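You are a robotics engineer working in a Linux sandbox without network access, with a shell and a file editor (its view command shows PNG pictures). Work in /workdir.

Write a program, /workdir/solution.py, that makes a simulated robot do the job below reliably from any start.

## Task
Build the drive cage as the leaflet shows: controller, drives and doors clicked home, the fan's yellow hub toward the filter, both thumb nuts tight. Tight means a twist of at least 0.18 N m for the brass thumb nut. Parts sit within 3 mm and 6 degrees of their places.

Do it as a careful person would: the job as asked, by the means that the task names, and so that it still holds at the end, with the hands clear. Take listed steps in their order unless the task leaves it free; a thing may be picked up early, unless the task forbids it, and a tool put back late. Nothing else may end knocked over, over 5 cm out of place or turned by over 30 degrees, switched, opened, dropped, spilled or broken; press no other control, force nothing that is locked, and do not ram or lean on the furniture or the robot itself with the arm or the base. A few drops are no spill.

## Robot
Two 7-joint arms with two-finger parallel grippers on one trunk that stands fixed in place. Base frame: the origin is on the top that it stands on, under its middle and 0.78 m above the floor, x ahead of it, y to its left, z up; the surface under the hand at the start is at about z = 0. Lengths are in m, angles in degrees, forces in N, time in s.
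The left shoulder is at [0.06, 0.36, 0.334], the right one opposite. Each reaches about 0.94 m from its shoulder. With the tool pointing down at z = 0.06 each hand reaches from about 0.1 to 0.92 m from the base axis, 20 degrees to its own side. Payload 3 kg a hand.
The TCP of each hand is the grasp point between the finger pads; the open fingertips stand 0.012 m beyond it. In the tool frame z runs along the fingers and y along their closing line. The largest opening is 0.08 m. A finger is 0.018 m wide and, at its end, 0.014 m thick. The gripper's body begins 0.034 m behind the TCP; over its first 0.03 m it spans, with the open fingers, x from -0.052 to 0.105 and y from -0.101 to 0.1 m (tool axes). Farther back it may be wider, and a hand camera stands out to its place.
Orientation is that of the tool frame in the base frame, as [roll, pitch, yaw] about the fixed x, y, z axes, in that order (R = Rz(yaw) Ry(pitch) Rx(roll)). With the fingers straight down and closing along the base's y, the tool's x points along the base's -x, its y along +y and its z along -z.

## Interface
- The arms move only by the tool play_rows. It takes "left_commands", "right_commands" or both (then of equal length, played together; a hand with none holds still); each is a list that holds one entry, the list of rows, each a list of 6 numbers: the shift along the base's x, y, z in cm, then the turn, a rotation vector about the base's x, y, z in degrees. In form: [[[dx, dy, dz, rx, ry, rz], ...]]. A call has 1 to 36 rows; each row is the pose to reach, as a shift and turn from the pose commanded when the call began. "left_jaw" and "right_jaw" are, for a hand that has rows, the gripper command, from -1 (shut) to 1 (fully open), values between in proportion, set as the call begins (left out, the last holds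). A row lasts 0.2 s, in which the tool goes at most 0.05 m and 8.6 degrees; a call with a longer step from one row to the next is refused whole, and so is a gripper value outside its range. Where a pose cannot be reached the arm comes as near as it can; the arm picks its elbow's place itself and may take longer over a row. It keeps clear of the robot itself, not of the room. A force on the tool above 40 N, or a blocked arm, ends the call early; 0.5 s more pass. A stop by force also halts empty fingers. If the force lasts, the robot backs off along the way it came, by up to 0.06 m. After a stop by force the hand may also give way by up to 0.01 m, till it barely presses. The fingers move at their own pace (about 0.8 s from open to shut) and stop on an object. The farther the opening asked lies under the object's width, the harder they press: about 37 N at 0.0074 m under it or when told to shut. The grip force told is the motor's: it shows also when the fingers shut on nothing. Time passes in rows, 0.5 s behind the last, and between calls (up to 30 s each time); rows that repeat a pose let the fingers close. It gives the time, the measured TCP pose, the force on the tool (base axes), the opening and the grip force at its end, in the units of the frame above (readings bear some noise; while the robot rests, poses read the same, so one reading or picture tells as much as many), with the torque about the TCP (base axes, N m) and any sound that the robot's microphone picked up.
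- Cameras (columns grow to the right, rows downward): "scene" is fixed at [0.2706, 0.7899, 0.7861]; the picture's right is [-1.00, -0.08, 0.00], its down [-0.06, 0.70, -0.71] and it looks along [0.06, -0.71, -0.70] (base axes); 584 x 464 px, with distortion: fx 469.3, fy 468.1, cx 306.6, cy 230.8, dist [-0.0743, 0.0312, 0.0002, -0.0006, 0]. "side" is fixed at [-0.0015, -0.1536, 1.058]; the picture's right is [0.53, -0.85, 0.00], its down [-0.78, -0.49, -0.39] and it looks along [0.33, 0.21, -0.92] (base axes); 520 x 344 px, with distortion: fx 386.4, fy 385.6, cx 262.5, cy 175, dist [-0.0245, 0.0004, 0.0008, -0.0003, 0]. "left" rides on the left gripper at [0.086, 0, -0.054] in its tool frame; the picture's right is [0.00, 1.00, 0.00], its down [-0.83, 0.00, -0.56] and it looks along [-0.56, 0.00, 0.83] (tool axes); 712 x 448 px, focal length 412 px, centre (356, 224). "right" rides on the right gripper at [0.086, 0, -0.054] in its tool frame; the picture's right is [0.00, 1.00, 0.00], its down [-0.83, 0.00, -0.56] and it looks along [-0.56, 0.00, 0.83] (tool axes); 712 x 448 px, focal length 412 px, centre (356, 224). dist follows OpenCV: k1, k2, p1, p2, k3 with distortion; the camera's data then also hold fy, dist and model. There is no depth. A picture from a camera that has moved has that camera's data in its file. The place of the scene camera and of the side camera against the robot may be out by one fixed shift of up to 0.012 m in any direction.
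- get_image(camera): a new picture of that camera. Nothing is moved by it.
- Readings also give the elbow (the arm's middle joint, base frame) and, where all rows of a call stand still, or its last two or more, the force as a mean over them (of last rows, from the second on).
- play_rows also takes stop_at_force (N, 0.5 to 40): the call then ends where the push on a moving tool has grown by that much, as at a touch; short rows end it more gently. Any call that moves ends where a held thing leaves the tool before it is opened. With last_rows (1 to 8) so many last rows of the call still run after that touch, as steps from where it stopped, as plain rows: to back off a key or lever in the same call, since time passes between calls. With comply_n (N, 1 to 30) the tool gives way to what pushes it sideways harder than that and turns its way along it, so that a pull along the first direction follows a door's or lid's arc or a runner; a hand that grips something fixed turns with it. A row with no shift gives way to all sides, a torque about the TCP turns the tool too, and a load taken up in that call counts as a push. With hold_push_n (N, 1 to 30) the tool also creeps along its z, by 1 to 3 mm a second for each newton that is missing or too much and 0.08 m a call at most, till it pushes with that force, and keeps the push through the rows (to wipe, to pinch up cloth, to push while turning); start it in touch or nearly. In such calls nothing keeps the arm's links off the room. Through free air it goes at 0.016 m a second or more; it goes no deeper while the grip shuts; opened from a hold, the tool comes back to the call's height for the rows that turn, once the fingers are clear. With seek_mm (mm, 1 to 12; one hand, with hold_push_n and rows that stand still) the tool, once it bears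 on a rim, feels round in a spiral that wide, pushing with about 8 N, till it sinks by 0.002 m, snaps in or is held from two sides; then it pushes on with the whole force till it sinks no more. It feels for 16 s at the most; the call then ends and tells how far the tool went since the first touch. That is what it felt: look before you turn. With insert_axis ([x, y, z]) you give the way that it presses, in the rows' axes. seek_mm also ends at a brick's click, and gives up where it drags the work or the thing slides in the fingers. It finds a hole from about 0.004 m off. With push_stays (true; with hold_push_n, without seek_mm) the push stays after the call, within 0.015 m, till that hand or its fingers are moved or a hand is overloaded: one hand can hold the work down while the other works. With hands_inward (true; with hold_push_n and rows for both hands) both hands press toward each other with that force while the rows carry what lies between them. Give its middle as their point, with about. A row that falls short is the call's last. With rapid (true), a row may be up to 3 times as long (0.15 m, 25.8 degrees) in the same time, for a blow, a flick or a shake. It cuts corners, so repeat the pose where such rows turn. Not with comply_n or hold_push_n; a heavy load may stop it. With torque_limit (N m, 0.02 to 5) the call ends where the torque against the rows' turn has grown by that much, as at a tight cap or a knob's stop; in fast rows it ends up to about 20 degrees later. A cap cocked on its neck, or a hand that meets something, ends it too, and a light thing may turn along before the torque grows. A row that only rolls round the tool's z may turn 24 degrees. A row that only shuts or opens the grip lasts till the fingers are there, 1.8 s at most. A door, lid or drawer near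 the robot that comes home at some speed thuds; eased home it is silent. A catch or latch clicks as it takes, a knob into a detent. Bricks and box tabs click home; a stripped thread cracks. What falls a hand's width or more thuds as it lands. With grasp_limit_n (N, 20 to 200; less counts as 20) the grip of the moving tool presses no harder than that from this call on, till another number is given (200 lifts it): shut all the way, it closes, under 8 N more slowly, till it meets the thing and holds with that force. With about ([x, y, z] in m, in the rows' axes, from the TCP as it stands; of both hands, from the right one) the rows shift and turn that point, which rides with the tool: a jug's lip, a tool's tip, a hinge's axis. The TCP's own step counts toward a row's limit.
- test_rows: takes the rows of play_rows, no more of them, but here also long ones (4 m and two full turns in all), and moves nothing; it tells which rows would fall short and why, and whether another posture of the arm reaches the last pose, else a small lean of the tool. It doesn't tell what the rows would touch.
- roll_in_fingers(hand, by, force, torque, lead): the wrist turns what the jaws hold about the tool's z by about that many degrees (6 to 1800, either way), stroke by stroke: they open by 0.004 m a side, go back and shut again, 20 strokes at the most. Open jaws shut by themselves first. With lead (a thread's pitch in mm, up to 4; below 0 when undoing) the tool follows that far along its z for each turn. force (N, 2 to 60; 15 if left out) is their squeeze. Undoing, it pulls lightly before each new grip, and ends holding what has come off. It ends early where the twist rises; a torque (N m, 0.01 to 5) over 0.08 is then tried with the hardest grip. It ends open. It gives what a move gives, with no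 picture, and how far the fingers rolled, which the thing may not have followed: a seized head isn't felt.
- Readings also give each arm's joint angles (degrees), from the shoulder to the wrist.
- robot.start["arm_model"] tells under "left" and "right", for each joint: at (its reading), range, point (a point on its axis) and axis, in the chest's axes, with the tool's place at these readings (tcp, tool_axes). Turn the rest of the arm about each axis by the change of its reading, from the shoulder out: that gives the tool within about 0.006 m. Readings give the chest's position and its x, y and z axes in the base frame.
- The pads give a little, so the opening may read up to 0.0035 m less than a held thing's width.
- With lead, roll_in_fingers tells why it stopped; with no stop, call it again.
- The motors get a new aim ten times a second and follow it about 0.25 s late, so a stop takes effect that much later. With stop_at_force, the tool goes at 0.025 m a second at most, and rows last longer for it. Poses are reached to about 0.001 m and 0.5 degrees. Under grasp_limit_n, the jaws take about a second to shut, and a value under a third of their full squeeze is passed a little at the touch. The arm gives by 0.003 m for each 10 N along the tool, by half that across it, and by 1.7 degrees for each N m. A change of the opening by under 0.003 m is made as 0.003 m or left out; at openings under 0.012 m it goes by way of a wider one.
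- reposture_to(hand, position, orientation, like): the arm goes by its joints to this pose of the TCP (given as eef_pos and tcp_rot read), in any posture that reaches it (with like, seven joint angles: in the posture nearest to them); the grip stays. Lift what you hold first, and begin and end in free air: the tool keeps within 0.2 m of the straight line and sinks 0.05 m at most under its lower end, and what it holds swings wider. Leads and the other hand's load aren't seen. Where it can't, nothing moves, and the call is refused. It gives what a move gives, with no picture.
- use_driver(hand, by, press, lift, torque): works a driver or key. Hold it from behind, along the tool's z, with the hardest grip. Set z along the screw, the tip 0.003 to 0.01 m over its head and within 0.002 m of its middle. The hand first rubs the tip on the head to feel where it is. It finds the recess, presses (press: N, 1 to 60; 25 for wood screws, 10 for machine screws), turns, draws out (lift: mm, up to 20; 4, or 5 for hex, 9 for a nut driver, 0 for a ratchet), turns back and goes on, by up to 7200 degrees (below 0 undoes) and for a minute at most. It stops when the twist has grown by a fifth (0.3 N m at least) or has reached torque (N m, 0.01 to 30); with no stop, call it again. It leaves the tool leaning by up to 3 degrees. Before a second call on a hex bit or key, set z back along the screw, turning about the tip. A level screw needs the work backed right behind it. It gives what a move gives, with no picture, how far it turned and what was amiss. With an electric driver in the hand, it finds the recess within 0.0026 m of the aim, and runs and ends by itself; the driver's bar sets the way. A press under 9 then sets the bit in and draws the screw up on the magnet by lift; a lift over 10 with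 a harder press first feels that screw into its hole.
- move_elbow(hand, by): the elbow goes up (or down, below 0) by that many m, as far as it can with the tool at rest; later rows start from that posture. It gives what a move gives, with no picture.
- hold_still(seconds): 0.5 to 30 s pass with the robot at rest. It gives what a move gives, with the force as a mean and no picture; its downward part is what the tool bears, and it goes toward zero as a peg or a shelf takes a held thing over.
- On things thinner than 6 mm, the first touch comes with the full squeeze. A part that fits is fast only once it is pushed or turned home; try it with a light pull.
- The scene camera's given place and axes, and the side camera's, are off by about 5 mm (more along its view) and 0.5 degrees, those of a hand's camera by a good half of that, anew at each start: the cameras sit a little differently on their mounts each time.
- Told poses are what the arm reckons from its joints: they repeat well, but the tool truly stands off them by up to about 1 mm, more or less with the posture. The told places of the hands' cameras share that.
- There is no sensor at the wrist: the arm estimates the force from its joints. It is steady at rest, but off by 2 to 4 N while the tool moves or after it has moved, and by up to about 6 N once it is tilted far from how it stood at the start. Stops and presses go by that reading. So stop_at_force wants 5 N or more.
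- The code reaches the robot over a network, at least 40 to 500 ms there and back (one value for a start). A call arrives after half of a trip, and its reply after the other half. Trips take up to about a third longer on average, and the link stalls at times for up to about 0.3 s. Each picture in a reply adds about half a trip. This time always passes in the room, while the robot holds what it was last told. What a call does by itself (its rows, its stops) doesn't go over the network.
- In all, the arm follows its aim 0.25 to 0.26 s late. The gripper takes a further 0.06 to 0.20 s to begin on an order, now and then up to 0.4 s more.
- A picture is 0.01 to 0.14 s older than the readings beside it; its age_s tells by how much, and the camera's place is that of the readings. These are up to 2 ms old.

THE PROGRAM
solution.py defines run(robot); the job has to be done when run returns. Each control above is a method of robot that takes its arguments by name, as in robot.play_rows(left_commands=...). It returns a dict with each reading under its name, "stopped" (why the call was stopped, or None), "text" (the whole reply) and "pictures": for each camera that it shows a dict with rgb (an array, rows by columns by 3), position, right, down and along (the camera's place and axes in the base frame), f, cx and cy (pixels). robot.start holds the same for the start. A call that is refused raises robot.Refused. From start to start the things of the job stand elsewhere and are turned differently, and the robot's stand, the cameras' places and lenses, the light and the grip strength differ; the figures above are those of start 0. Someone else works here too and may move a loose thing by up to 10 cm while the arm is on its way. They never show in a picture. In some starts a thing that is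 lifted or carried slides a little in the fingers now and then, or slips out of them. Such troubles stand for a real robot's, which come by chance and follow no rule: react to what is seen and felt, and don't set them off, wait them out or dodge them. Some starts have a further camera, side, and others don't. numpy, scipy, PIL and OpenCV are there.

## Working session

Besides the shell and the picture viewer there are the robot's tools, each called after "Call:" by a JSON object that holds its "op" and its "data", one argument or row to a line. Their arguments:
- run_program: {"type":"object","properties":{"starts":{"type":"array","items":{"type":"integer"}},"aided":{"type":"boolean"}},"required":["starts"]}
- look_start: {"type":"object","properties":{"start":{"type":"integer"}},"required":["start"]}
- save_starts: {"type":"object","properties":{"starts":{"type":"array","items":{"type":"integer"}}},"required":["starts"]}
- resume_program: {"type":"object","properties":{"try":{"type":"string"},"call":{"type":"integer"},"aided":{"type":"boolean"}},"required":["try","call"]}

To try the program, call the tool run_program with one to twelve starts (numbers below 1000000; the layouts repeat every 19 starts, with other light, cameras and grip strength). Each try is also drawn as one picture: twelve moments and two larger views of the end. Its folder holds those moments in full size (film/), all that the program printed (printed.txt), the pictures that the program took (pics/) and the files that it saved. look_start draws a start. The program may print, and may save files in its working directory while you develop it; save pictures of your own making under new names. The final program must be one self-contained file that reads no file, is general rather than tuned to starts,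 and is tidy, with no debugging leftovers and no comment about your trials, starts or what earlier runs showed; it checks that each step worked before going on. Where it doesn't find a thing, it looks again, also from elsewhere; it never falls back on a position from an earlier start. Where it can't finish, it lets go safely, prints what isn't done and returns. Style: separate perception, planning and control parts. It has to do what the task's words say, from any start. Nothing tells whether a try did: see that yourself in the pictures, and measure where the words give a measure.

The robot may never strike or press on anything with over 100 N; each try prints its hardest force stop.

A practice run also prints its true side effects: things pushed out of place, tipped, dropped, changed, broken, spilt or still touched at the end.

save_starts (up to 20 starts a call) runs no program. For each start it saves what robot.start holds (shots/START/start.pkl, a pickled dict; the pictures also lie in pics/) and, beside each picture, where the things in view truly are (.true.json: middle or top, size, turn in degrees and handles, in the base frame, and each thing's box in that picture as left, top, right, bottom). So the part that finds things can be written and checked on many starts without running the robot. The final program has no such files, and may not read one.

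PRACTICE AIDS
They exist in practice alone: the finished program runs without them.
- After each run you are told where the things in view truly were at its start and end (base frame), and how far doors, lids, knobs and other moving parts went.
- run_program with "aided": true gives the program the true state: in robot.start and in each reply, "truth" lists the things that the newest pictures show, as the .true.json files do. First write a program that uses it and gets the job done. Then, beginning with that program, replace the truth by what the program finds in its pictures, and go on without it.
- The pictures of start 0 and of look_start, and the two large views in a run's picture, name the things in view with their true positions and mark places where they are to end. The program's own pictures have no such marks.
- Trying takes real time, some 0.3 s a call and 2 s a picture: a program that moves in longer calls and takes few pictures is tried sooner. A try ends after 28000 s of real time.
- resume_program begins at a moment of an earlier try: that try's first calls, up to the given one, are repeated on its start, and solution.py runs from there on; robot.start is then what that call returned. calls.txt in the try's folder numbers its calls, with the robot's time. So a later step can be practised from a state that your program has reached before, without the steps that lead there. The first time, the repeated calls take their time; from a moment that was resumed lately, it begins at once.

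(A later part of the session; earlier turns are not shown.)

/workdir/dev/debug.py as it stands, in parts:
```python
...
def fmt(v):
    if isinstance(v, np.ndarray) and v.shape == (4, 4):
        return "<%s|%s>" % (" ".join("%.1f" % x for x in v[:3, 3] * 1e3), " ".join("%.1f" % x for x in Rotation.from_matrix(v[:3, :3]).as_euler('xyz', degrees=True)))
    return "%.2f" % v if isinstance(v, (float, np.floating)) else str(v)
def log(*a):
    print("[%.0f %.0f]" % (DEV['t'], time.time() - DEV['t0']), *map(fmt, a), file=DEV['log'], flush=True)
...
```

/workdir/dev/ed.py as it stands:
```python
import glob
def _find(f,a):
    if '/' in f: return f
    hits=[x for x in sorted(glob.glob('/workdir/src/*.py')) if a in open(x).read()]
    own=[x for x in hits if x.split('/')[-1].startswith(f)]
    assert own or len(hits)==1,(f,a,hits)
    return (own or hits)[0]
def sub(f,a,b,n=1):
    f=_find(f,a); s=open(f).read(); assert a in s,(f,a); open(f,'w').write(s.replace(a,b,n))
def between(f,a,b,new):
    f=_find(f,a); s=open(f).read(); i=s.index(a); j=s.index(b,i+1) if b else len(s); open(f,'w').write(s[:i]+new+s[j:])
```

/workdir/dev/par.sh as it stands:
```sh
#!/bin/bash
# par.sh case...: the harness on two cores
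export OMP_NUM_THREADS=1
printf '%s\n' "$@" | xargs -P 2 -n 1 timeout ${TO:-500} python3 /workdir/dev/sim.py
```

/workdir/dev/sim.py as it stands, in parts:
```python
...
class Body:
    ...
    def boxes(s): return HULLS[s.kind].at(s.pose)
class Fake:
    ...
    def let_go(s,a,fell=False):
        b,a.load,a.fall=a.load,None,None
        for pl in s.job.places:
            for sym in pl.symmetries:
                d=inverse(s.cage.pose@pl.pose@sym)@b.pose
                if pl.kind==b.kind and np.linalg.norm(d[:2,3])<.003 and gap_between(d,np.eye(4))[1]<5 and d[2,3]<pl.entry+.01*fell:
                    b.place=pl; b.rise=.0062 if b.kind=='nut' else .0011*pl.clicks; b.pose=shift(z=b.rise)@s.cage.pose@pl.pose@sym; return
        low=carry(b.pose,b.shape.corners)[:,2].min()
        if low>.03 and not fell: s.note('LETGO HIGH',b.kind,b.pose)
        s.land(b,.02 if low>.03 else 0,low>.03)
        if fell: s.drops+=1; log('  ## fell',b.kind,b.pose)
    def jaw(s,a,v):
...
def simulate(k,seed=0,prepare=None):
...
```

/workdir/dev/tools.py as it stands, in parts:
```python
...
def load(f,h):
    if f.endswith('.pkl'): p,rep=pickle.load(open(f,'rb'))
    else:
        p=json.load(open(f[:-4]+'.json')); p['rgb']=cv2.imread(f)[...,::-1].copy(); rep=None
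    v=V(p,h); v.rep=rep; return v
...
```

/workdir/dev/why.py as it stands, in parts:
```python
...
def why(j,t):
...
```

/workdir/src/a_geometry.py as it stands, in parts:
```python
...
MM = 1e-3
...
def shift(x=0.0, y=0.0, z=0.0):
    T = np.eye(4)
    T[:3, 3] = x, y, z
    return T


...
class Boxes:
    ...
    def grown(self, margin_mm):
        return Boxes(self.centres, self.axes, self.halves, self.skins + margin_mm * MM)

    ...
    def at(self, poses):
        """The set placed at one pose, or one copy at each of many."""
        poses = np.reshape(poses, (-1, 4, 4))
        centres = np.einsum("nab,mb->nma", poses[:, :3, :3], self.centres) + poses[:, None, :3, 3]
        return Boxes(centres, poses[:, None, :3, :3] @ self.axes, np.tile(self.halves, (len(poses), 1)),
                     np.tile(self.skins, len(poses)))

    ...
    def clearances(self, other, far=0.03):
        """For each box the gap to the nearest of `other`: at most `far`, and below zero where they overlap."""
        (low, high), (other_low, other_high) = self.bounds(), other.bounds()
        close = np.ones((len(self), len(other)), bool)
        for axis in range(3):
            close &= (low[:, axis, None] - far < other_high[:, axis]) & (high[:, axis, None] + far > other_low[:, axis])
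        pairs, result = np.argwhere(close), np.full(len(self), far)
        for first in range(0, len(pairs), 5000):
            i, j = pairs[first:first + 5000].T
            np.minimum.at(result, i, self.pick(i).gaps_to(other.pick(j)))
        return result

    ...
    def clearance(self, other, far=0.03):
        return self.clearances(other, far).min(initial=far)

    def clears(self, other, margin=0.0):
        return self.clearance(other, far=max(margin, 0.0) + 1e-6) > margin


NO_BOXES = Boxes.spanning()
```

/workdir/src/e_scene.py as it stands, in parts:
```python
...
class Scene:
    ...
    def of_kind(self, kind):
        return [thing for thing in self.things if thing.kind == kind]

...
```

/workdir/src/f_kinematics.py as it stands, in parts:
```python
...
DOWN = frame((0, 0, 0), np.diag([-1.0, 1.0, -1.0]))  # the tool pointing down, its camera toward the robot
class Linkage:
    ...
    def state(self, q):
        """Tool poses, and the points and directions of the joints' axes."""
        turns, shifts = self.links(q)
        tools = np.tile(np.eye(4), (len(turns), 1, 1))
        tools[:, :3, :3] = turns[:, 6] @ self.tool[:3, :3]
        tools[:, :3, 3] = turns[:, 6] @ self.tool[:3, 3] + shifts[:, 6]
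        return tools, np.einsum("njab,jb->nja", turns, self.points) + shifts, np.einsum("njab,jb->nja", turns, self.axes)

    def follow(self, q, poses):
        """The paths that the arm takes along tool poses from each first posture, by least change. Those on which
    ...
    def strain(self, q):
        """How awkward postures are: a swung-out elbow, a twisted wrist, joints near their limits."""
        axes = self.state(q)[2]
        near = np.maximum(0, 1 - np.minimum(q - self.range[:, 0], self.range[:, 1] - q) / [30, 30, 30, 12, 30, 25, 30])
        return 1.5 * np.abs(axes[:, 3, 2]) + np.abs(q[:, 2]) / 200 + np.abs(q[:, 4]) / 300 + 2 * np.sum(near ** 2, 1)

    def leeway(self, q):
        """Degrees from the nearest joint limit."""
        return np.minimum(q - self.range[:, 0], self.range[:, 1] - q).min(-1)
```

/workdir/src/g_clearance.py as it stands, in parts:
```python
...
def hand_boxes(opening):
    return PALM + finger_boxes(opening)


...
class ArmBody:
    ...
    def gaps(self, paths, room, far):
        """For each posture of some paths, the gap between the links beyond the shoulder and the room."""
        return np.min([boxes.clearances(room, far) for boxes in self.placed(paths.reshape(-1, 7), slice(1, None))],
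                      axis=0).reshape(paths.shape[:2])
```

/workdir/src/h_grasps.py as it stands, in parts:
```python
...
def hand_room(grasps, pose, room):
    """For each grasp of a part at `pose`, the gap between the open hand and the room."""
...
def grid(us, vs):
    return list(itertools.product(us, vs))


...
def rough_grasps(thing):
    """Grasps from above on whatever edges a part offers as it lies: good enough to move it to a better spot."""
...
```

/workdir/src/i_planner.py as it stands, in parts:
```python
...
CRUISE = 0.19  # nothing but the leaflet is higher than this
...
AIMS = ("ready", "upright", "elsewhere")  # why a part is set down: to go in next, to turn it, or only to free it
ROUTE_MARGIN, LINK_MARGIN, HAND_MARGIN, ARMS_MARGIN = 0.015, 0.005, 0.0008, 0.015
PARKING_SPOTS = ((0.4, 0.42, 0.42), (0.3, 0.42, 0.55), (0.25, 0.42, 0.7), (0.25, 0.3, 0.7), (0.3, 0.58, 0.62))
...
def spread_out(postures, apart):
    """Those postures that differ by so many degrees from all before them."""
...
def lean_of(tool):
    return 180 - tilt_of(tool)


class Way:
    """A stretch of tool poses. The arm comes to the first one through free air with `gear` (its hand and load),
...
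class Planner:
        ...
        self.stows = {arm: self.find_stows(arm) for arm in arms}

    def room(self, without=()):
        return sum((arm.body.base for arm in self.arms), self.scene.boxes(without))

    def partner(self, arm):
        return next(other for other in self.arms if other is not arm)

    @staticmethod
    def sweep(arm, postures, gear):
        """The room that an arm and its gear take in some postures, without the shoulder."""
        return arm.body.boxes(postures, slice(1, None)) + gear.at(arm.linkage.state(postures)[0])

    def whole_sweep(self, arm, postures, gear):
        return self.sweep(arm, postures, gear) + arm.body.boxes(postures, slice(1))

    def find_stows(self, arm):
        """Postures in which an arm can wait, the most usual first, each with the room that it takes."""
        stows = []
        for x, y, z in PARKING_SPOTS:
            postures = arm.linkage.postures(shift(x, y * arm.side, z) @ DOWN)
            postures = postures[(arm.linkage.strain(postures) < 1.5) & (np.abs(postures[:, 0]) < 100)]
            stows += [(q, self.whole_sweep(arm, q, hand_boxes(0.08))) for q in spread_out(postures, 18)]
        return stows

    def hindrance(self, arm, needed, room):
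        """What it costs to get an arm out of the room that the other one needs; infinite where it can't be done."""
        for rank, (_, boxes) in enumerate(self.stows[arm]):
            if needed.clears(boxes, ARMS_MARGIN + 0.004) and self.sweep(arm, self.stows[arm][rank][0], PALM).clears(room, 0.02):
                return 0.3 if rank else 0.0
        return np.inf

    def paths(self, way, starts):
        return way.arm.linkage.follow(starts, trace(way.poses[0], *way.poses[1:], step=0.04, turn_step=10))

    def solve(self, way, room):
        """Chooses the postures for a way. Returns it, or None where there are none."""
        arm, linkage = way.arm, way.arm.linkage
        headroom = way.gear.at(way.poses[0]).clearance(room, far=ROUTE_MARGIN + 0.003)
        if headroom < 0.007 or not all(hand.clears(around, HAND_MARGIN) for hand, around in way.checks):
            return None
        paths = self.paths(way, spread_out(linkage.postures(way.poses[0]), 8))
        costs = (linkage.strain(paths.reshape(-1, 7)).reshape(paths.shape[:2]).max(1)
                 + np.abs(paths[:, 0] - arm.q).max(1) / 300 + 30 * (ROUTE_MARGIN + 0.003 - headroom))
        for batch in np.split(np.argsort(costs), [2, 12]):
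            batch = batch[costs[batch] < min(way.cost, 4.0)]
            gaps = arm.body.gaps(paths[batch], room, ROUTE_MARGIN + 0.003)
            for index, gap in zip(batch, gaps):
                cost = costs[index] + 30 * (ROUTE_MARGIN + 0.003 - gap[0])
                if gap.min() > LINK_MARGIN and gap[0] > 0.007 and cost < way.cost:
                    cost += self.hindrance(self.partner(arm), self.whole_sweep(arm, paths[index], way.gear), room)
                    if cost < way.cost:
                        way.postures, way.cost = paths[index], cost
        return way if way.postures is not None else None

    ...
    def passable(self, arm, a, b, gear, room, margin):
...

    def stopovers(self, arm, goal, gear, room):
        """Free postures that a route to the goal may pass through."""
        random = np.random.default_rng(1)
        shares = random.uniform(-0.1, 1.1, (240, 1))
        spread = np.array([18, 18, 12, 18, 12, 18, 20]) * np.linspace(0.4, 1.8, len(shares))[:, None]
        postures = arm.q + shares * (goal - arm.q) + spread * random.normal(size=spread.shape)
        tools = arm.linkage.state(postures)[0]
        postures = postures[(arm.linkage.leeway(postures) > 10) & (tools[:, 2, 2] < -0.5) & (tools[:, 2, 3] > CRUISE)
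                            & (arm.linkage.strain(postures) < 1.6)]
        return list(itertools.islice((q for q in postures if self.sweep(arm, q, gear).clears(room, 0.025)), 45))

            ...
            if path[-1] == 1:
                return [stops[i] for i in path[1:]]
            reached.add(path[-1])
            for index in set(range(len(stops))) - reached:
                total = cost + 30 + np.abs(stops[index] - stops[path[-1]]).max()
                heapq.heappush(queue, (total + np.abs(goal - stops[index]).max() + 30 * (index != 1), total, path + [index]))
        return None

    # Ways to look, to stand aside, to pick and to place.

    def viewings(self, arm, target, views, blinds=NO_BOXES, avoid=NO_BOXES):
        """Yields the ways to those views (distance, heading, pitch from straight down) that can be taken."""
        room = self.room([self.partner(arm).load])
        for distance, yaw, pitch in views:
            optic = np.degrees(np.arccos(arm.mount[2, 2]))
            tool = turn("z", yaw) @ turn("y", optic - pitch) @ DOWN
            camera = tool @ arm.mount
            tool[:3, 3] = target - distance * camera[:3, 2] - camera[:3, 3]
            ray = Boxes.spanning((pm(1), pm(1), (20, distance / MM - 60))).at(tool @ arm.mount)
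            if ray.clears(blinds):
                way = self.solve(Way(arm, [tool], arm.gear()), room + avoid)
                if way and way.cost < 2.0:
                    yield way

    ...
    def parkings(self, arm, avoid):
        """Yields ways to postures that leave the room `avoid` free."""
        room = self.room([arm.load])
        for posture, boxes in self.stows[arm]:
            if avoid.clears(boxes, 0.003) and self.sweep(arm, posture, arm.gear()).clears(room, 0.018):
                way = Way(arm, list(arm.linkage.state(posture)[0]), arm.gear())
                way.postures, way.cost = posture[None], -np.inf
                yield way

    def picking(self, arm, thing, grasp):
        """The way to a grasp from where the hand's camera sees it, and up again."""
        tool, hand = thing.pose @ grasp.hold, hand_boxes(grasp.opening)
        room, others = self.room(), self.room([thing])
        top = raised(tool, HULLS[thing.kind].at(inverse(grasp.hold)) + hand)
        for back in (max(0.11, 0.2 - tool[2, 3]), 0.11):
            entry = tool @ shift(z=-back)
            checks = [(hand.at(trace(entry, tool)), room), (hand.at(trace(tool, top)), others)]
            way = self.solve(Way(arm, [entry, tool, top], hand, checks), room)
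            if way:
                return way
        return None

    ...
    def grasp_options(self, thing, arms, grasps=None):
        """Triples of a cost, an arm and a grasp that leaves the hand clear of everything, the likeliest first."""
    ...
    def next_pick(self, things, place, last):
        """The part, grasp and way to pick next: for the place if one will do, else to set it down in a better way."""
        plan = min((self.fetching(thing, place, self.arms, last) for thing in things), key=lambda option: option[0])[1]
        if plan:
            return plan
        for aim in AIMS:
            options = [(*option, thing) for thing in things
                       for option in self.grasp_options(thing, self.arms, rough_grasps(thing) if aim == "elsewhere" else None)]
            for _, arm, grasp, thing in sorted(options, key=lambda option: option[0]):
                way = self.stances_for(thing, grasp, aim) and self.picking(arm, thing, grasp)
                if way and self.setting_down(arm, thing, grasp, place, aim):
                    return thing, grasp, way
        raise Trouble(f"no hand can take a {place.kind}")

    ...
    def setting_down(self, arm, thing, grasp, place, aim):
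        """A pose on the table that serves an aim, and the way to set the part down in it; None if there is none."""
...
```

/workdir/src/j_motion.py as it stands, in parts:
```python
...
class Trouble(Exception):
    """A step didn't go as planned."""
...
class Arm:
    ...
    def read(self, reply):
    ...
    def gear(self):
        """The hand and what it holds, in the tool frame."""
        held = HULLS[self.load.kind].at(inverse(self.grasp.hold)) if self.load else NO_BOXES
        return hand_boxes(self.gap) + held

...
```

```bash
cd /workdir; tail -22 /tmp/sim_0_0.log | cut -c1-170 | uniq -f2 | head -12; cat > /tmp/a.py <<'E'
exec(open('/workdir/dev/sim.py').read())
import cProfile,pstats
pr=cProfile.Profile(); pr.enable(); j=simulate(0); pr.disable()
pstats.Stats(pr).sort_stats('cumtime').print_stats(32)
for a in j.arms: print(a.hand,a.q,fmt(a.tool),a.load and a.load.kind)
E
OMP_NUM_THREADS=1 python3 /tmp/a.py | cut -c1-130 | grep -v "^$"
```

```text
[362 44] set down <570.0 -320.0 13.9|-0.0 -35.0 -30.0>
[362 44] TROUBLE there is no free way for the right arm
[362 44] === fill door -26.00
[365 44]  held 0.90 99 <-0.0 -0.0 -0.0|0.0 0.0 -0.0>
[365 44] set down <570.0 -320.0 13.9|-0.0 -35.0 -30.0>
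[365 44] TROUBLE there is no free way for the right arm
[365 44] === fill door -26.00
[367 44]  held 0.90 99 <-0.0 -0.0 -0.0|0.0 0.0 -0.0>
[367 44] set down <570.0 -320.0 13.9|-0.0 -35.0 -30.0>
[367 44] TROUBLE there is no free way for the right arm
[367 44] === fill door -26.00
[370 44]  held 0.90 99 <-0.0 -0.0 -0.0|0.0 0.0 -0.0>
0:0 FAILED at 8: the door doesn't go into its place | cpu 65 robot 375 calls 219 pics 65 picks 10 drops 0 {'door: there is no free
         68842740 function calls (68405295 primitive calls) in 64.954 seconds
   Ordered by: cumulative time
   List reduced from 502 to 32 due to restriction <32>
   ncalls  tottime  percall  cumtime  percall filename:lineno(function)
        1    0.000    0.000   64.955   64.955 <string>:160(simulate)
        1    0.000    0.000   64.867   64.867 /workdir/src/k_job.py:267(build)
        9    0.000    0.000   64.867    7.207 /workdir/src/k_job.py:274(fill)
       31    0.001    0.000   63.533    2.049 /workdir/src/k_job.py:291(advance)
      745    0.055    0.000   55.682    0.075 /workdir/src/i_planner.py:93(solve)
        8    0.001    0.000   50.042    6.255 /workdir/src/k_job.py:306(insert)
       14    0.000    0.000   48.877    3.491 /workdir/src/j_motion.py:186(reach_any)
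       12    0.005    0.000   48.558    4.046 /workdir/src/i_planner.py:181(viewings)
     1733    0.115    0.000   47.646    0.027 /workdir/src/i_planner.py:83(hindrance)
   141474    4.713    0.000   32.357    0.000 /workdir/src/a_geometry.py:240(clearances)
   128744    0.128    0.000   30.161    0.000 /workdir/src/a_geometry.py:266(clearance)
   119837    0.082    0.000   29.239    0.000 /workdir/src/a_geometry.py:269(clears)
    70671    3.973    0.000   21.177    0.000 /workdir/src/a_geometry.py:252(gaps_to)
    60325    0.133    0.000   19.704    0.000 /workdir/src/i_planner.py:66(sweep)
    65132    0.140    0.000   14.402    0.000 /workdir/src/g_clearance.py:58(boxes)
    67177    0.452    0.000   12.191    0.000 /workdir/src/g_clearance.py:52(placed)
   509572    3.713    0.000    9.383    0.000 /workdir/src/a_geometry.py:216(at)
   142081    5.928    0.000    8.614    0.000 /workdir/src/f_kinematics.py:21(links)
       37    0.004    0.000    8.207    0.222 /workdir/src/i_planner.py:307(fetching)
       10    0.000    0.000    8.167    0.817 /workdir/src/i_planner.py:321(next_pick)
14314/1507    0.004    0.000    7.461    0.005 {built-in method builtins.min}
       34    0.000    0.000    7.010    0.206 /workdir/src/i_planner.py:323(<genexpr>)
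   424026    2.198    0.000    6.662    0.000 /workdir/src/a_geometry.py:235(nearest)
    74904    0.793    0.000    6.488    0.000 /workdir/src/f_kinematics.py:31(state)
  2786404    5.907    0.000    5.907    0.000 {built-in method numpy._core._multiarray_umath.c_einsum}
   511744    4.348    0.000    4.348    0.000 {method 'reduce' of 'numpy.ufunc' objects}
       11    0.000    0.000    3.472    0.316 /workdir/src/k_job.py:205(set_down)
       13    0.004    0.000    3.417    0.263 /workdir/src/i_planner.py:361(setting_down)
    68793    0.202    0.000    3.398    0.000 {built-in method builtins.sum}
left [ 50.69 -58.03 -41.61 139.22 -34.29  90.75  25.  ] <400.0 420.0 420.0|180.0 0.0 180.0> None
right [  -2.98   59.89   90.89  124.53  -67.17   83.67 -197.49] <208.2 129.1 205.0|180.0 10.0 136.2> door
```

```bash
cd /workdir; cat > /tmp/ed1.py <<'E'
exec(open('/workdir/dev/ed.py').read())
between('i','    def find_stows(self, arm):','    def paths(self','''    def find_stows(self, arm):
        """Postures in which an arm can wait, the easiest first, each with the room that it takes."""
        postures = [spread_out(arm.linkage.postures(shift(x, y * arm.side, z) @ DOWN), 18) for x, y, z in PARKING_SPOTS]
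        costs = np.concatenate([arm.linkage.strain(q) + 0.12 * rank for rank, q in enumerate(postures)])
        return [(q, self.sweep(arm, q, hand_boxes(0.08)), arm.body.boxes(q, slice(1)))
                for q in np.vstack(postures)[np.argsort(costs)][:np.sum(costs < 1.6)] if abs(q[0]) < 100]

    def free_stows(self, arm, avoid, room):
        """Yields the rank and posture of each stow that stays clear of both rooms."""
        for rank, (posture, limb, shoulder) in enumerate(self.stows[arm]):
            if avoid.clears(shoulder) and avoid.clears(limb) and limb.clears(room, 0.02):
                yield rank, posture

    def hindrance(self, way, postures, room):
        """What it costs to get the other arm out of a way; infinite where that can't be done."""
        needed = self.whole_sweep(way.arm, postures, way.gear).grown(ARMS_MARGIN / MM + 4)
        return next((0.3 * (rank > 0) for rank, _ in self.free_stows(self.partner(way.arm), needed, room)), np.inf)

''')
sub('i','''    def solve(self, way, room):
        """Chooses the postures for a way. Returns it, or None where there are none."""
        arm, linkage = way.arm, way.arm.linkage
''','''    def solve(self, way, room, avoid=None):
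        """Chooses the postures for a way. Returns it, or None where there are none. The other arm is taken to
        stand aside, unless the room that it keeps is given as `avoid`."""
        arm, linkage, room = way.arm, way.arm.linkage, room + (avoid or NO_BOXES)
''')
sub('i','cost += self.hindrance(self.partner(arm), self.whole_sweep(arm, paths[index], way.gear), room)','cost += 0.0 if avoid else self.hindrance(way, paths[index], room)')
sub('i','blinds=NO_BOXES, avoid=NO_BOXES):','blinds=NO_BOXES, avoid=None):')
sub('i','arm.gear()), room + avoid)\n                if way and way.cost < 2.0','arm.gear()), room, avoid)\n                if way and way.cost < 2.0')
between('i','        room = self.room([arm.load])\n        for posture, boxes in self.stows','    def picking','''        for _, posture in self.free_stows(arm, avoid, self.room([arm.load])):
            way = Way(arm, list(arm.linkage.state(posture)[0]), arm.gear())
            way.postures, way.cost = posture[None], -np.inf
            yield way

''')
between('i','    def stopovers(','    # Ways to look','''    def stopovers(self, arm, goal, gear, room, count):
        """Free postures that a route to the goal may pass through: above both ends, and around the line between."""
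        lifted = [q for end in (arm.q, goal) for tool in arm.linkage.state(end)[0] for path in arm.linkage.follow(
            end, [shift(z=z) @ tool for z in (0.04, 0.08, 0.12, 0.16)]) for q in path[2::2]]
        random = np.random.default_rng(count)
        shares = random.uniform(-0.1, 1.1, (6 * count, 1))
        spread = np.array([18, 18, 14, 18, 14, 18, 20]) * np.linspace(0.4, 1.0 + count / 60, len(shares))[:, None]
        postures = arm.q + shares * (goal - arm.q) + spread * random.normal(size=spread.shape)
        tools, most = arm.linkage.state(postures)[0], max(1.6, *arm.linkage.strain(np.array([arm.q, goal])))
        postures = postures[(arm.linkage.leeway(postures) > 8) & (tools[:, 2, 2] < -0.4) & (tools[:, 2, 3] > CRUISE)
                            & (arm.linkage.strain(postures) < most)]
        postures = [*lifted, *(stow[0] for stow in self.stows[arm][:3]), *postures]
        return list(itertools.islice((q for q in postures if self.sweep(arm, q, gear).clears(room, 0.02)), count))

    def route(self, arm, goal, gear, room, banned=()):
        """The postures by which the arm gets to a goal posture, or None. It doesn't begin with a banned one."""
        margin = min(ROUTE_MARGIN, self.sweep(arm, np.array([arm.q, goal]), gear).clearance(room) - 0.002)
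        if margin < -0.012:
            return None
        if not banned and self.passable(arm, arm.q, goal, gear, room, margin):
            return [goal]
        for count in (40, 120):
            stops = [arm.q, goal] + self.stopovers(arm, goal, gear, room, count)
            queue, reached = [(0.0, 0.0, [0])], set()
            while queue:
                _, cost, path = heapq.heappop(queue)
                a, b = stops[path[-2:][0]], stops[path[-1]]
                if (path[-1] in reached or len(path) == 2 and any(np.abs(b - q).max() < 1 for q in banned)
                        or len(path) > 1 and not self.passable(arm, a, b, gear, room, margin)):
                    continue
                if path[-1] == 1:
                    return [stops[i] for i in path[1:]]
                reached.add(path[-1])
                for index in set(range(len(stops))) - reached:
                    total = cost + 30 + np.abs(stops[index] - b).max()
                    onward = np.abs(goal - stops[index]).max() + 30 * (index != 1)
                    heapq.heappush(queue, (total + 1.3 * onward, total, path + [index]))
        return None

''')
between('i','        for aim in AIMS:\n            options','        raise Trouble(f"no hand','''        for limit, aim in grid((2.0, np.inf), AIMS):
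            options = [(*option, thing) for thing in things
                       for option in self.grasp_options(thing, self.arms, rough_grasps(thing) if aim == "elsewhere" else None)]
            for _, thing, grasp, way in self.easiest_first(options, aim):
                if way.cost < limit and self.setting_down(way.arm, thing, grasp, place, aim):
                    return thing, grasp, way
''')
sub('i','''    @staticmethod
    def stances_for''','''    def easiest_first(self, options, aim):
        """Yields the options (cost, arm, grasp, thing) that serve an aim with their ways, by their total cost."""
        solved = []
        for cost, arm, grasp, thing in sorted(options, key=lambda option: option[0]):
            while solved and solved[0][0] < cost + 0.8:
                yield solved.pop(0)
            way = self.stances_for(thing, grasp, aim) and self.picking(arm, thing, grasp)
            if way:
                solved = sorted(solved + [(cost + way.cost, thing, grasp, way)], key=lambda option: option[0])
        yield from solved

    @staticmethod
    def stances_for''')
sub('a','''        pairs, result = np.argwhere(close), np.full(len(self), far)
''','''        pairs, result = np.argwhere(close), np.full(len(self), far, float)
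''')
sub('/workdir/dev/sim.py',"log('  ## fell'","log('  ## fell'")
E
python3 /tmp/ed1.py && time dev/par.sh 0 3 6 7 9 13 11 15
```

```text
0:0 OK | cpu 27 robot 1212 calls 427 pics 138 picks 20 drops 0 {}
3:0 OK | cpu 44 robot 1234 calls 444 pics 139 picks 21 drops 0 {}
6:0 OK | cpu 29 robot 1204 calls 417 pics 135 picks 19 drops 0 {}
      COLLISION rows left load table -1.52 <219.3 -82.3 14.8|-179.2 6.2 -155.9>
7:0 OK | cpu 38 robot 1240 calls 447 pics 140 picks 21 drops 0 {}
9:0 FAILED at 10: the door doesn't go into its place | cpu 56 robot 575 calls 338 pics 95 picks 15 drops 0 {'door: no hand can take a door': 10}
13:0 FAILED at 10: the door doesn't go into its place | cpu 54 robot 525 calls 300 pics 90 picks 13 drops 0 {'door: no hand can take a door': 10}
11:0 OK | cpu 41 robot 1188 calls 414 pics 136 picks 19 drops 0 {}
15:0 OK | cpu 38 robot 1216 calls 428 pics 138 picks 20 drops 0 {}
real	2m57.910s
user	5m26.887s
sys	0m6.002s
```

```bash
cd /workdir; python3 - <<'E'
exec(open('/workdir/dev/ed.py').read())
between('/workdir/dev/why.py',"    if way.gear.at","def why(","""    if way.gear.at(way.poses[0]).clearance(room)<.007: return 'entry gear'
    for i,(h,a) in enumerate(way.checks):
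        if h.clearance(a)<HAND_MARGIN: return 'check%d'%i
    s=arm.linkage.postures(way.poses[0])
    if not len(s): return 'no ik0'
    if not len(arm.linkage.postures(way.poses[1])): return 'no ik1'
    f=P.paths(way,s)
    if not len(f): return 'limits'
    g=arm.body.gaps(f,room,.02)
    if not (g.min(1)>LINK_MARGIN).any(): return 'links'
    return 'OK' if P.solve(way,room) else 'missed'
""")
E
cat > /tmp/a.py <<'E'
exec(open('/workdir/dev/why.py').read())
for k,kind,xy in [(9,'door',(131,-23)),(13,'door',(428,99))]:
    j=state(k); t=min(j.scene.of_kind(kind),key=lambda t:np.linalg.norm(t.pose[:2,3]*1e3-xy))
    j.scene.things=[x for x in j.scene.things if x is t or x.kind not in('drive','controller','fan','door')+(('filter',) if kind=='door' else ())]
    print(k,end=' '); why(j,t)
    G=rough_grasps(t); gaps=hand_room(G,t.pose,j.planner.room([t])); print(len(G))
    for i in np.argsort(-gaps)[:6]: print('   ',G[i].family,fmt(gaps[i]/MM),G[i].opening,fmt(t.pose@G[i].hold),fmt(lean_of(t.pose@G[i].hold)))
    import collections; print(collections.Counter((g.family[1],g.family[3]) for g in G))
E
OMP_NUM_THREADS=1 python3 /tmp/a.py; grep -E "pick|set down" /tmp/sim_7_0.log /tmp/sim_11_0.log /tmp/sim_15_0.log /tmp/sim_0_0.log| cut -c10-140 | grep -v "door\|nut\|bar\|13.9"
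```

```text
9 door <131.2 -23.5 11.0|117.8 -90.0 0.0>
   fine 0 {}
   rough 0 {}
2840
    ('rough', 180, 0, -12) -1.54 0.041 <132.5 -26.0 25.0|180.0 0.0 -164.2> 0.00
    ('rough', 180, 20, -12) -2.19 0.026 <110.2 -29.2 29.0|180.0 -20.0 -164.2> 20.00
    ('rough', 180, 20, -12) -2.19 0.021 <110.2 -29.2 29.0|180.0 -20.0 -164.2> 20.00
    ('rough', 180, 0, 0) -2.21 0.037 <141.9 -21.1 25.0|-180.0 0.0 -152.2> 0.00
    ('rough', 180, 0, 0) -2.21 0.043 <140.5 -18.5 20.0|-180.0 0.0 -152.2> 0.00
    ('rough', 180, 0, 0) -2.21 0.043 <140.5 -18.5 14.0|-180.0 0.0 -152.2> 0.00
Counter({(0, -12): 338, (180, -12): 336, (0, 0): 335, (180, 0): 333, (0, 12): 312, (180, 12): 312, (0, -28): 193, (180, -28): 191, (0, 28): 138, (180, 28): 138, (90, 0): 54, (270, 0): 54, (90, 12): 36, (270, 12): 36, (90, -12): 17, (270, -12): 17})
13 door <427.6 99.2 11.0|26.5 -90.0 0.0>
   fine 0 {}
   rough 4 {'left check0': 4, 'right check0': 4}
2840
    ('rough', 0, -20, 28) 4.00 0.032 <445.2 74.8 29.0|180.0 20.0 -35.5> 20.00
    ('rough', 0, -20, 28) 4.00 0.027 <445.2 74.8 29.0|180.0 20.0 -35.5> 20.00
    ('rough', 0, -20, 28) 4.00 0.032 <441.4 82.4 29.0|180.0 20.0 -35.5> 20.00
    ('rough', 0, -20, 28) 4.00 0.027 <441.4 82.4 29.0|180.0 20.0 -35.5> 20.00
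    ('rough', 90, -20, 0) 4.00 0.078 <446.6 108.7 20.0|180.0 20.0 26.5> 20.00
    ('rough', 180, 46, 28) 4.00 0.032 <445.2 74.8 29.0|180.0 -46.0 144.5> 46.00
Counter({(0, -12): 338, (180, -12): 336, (0, 0): 335, (180, 0): 333, (0, 12): 312, (180, 12): 312, (0, -28): 193, (180, -28): 191, (0, 28): 138, (180, 28): 138, (90, 0): 54, (270, 0): 54, (90, 12): 36, (270, 12): 36, (90, -12): 17, (270, -12): 17})
7_0.log:[6 1] pick controller left <230.9 348.4 59.0|0.4 -0.8 -63.5> hold <0.0 0.0 52.0|-180.0 -44.0 -90.0> 0.02
7_0.log:[51 5] pick drive left <285.4 241.8 58.0|0.0 0.0 -63.1> hold <0.0 24.0 47.0|-180.0 -34.0 -90.0> 0.02
7_0.log:[94 8] pick drive left <270.5 271.5 58.0|0.0 0.0 -62.8> hold <0.0 24.0 47.0|-180.0 -34.0 -90.0> 0.01
7_0.log:[138 9] pick drive right <256.3 298.8 58.0|0.0 0.0 -63.2> hold <0.0 24.0 47.0|180.0 0.0 90.0> 0.01
7_0.log:[183 11] pick drive left <243.8 322.5 58.0|0.0 0.0 -61.9> hold <0.0 12.0 43.0|180.0 44.0 90.0> 0.02
7_0.log:[232 12] pick fan right <324.2 -325.9 43.0|0.0 0.0 -91.4> hold <0.0 0.0 30.0|180.0 44.0 90.0> 0.03
7_0.log:[264 13] pick filter left <212.6 382.1 72.0|0.0 0.0 -62.4> hold <0.0 -17.0 58.0|180.0 44.0 90.0> 0.02
7_0.log:[380 22] set down <450.0 265.0 11.0|120.0 -90.0 0.0>
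7_0.log:[477 29] set down <450.0 265.0 11.0|30.0 -90.0 0.0>
7_0.log:[565 35] set down <600.0 -275.0 11.0|30.0 -90.0 0.0>
11_0.log:[8 0] pick controller left <247.8 417.0 63.0|0.0 0.0 -54.1> hold <0.0 7.0 49.0|180.0 44.0 90.0> 0.02
11_0.log:[55 2] pick drive left <316.7 320.0 58.0|0.0 0.0 -54.7> hold <0.0 12.0 47.0|-180.0 -24.0 -90.0> 0.02
11_0.log:[98 4] pick drive left <263.9 395.6 58.0|0.0 0.0 -54.2> hold <0.0 24.0 47.0|-180.0 -34.0 -90.0> 0.01
11_0.log:[139 5] pick drive left <281.9 371.9 58.0|0.0 0.0 -55.1> hold <0.0 24.0 47.0|-180.0 -34.0 -90.0> 0.01
11_0.log:[179 6] pick drive left <299.2 346.8 58.0|0.0 0.0 -55.1> hold <0.0 0.0 43.0|-180.0 -34.0 -90.0> 0.02
11_0.log:[228 22] pick fan left <144.3 -192.4 43.0|0.0 0.0 -122.6> hold <-2.0 0.0 29.0|180.0 0.0 180.0> 0.08
11_0.log:[262 23] pick filter left <228.3 450.4 72.0|0.0 0.0 -55.0> hold <0.0 -17.0 58.0|-180.0 -44.0 -90.0> 0.02
11_0.log:[507 34] set down <480.0 255.0 11.0|-90.0 -90.0 0.0>
15_0.log:[8 0] pick controller left <280.3 391.3 63.0|0.0 0.0 -115.9> hold <0.0 0.0 52.0|-180.0 -44.0 -90.0> 0.02
15_0.log:[51 6] pick drive left <267.4 365.5 58.0|0.0 0.0 -116.0> hold <0.0 24.0 43.0|-180.0 -34.0 -90.0> 0.02
15_0.log:[90 11] pick drive right <229.7 283.5 58.0|0.0 0.0 -115.7> hold <0.0 12.0 47.0|180.0 0.0 90.0> 0.02
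15_0.log:[137 14] pick drive right <242.1 310.7 58.0|0.0 0.0 -117.9> hold <0.0 0.0 47.0|180.0 12.0 90.0> 0.01
15_0.log:[185 17] pick drive left <254.0 336.0 58.0|0.0 0.0 -121.6> hold <0.0 12.0 43.0|-180.0 -44.0 -90.0> 0.02
15_0.log:[234 18] pick fan right <318.9 -313.3 43.0|0.0 0.0 -89.4> hold <0.0 12.0 30.0|-180.0 24.0 90.0> 0.03
15_0.log:[265 19] pick filter left <293.9 427.1 72.0|0.0 0.0 -115.4> hold <0.0 -17.0 58.0|-180.0 -44.0 -90.0> 0.02
15_0.log:[449 29] set down <480.0 265.0 11.0|120.0 -90.0 0.0>
15_0.log:[540 35] set down <480.0 295.0 11.0|180.0 -90.0 0.0>
0_0.log:[2 0] pick controller left <371.6 429.9 63.0|0.0 0.0 -97.0> hold <0.0 7.0 46.0|-180.0 -12.0 -90.0> 0.02
0_0.log:[48 1] pick drive left <367.5 400.0 58.0|0.0 0.0 -96.0> hold <0.0 12.0 47.0|-180.0 -12.0 -90.0> 0.02
0_0.log:[92 2] pick drive left <364.3 370.5 58.0|0.0 0.0 -96.6> hold <0.0 12.0 47.0|-180.0 -12.0 -90.0> 0.01
0_0.log:[135 4] pick drive left <361.4 343.9 58.0|0.0 0.0 -97.0> hold <0.0 24.0 47.0|-180.0 -12.0 -90.0> 0.02
0_0.log:[177 4] pick drive left <357.2 311.5 53.8|-0.5 -1.0 -97.0> hold <0.0 24.0 47.0|-180.0 -34.0 -90.0> 0.02
0_0.log:[223 5] pick fan left <305.0 -246.8 43.0|0.0 0.0 -72.6> hold <0.0 0.0 30.0|-180.0 0.0 -90.0> 0.03
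0_0.log:[255 6] pick filter left <376.7 466.4 72.0|0.0 0.0 -96.8> hold <0.0 -17.0 58.0|-180.0 -12.0 -90.0> 0.02
0_0.log:[448 15] set down <480.0 250.0 11.0|150.0 -90.0 0.0>
0_0.log:[538 22] set down <570.0 -320.0 11.0|-60.0 -90.0 0.0>
```

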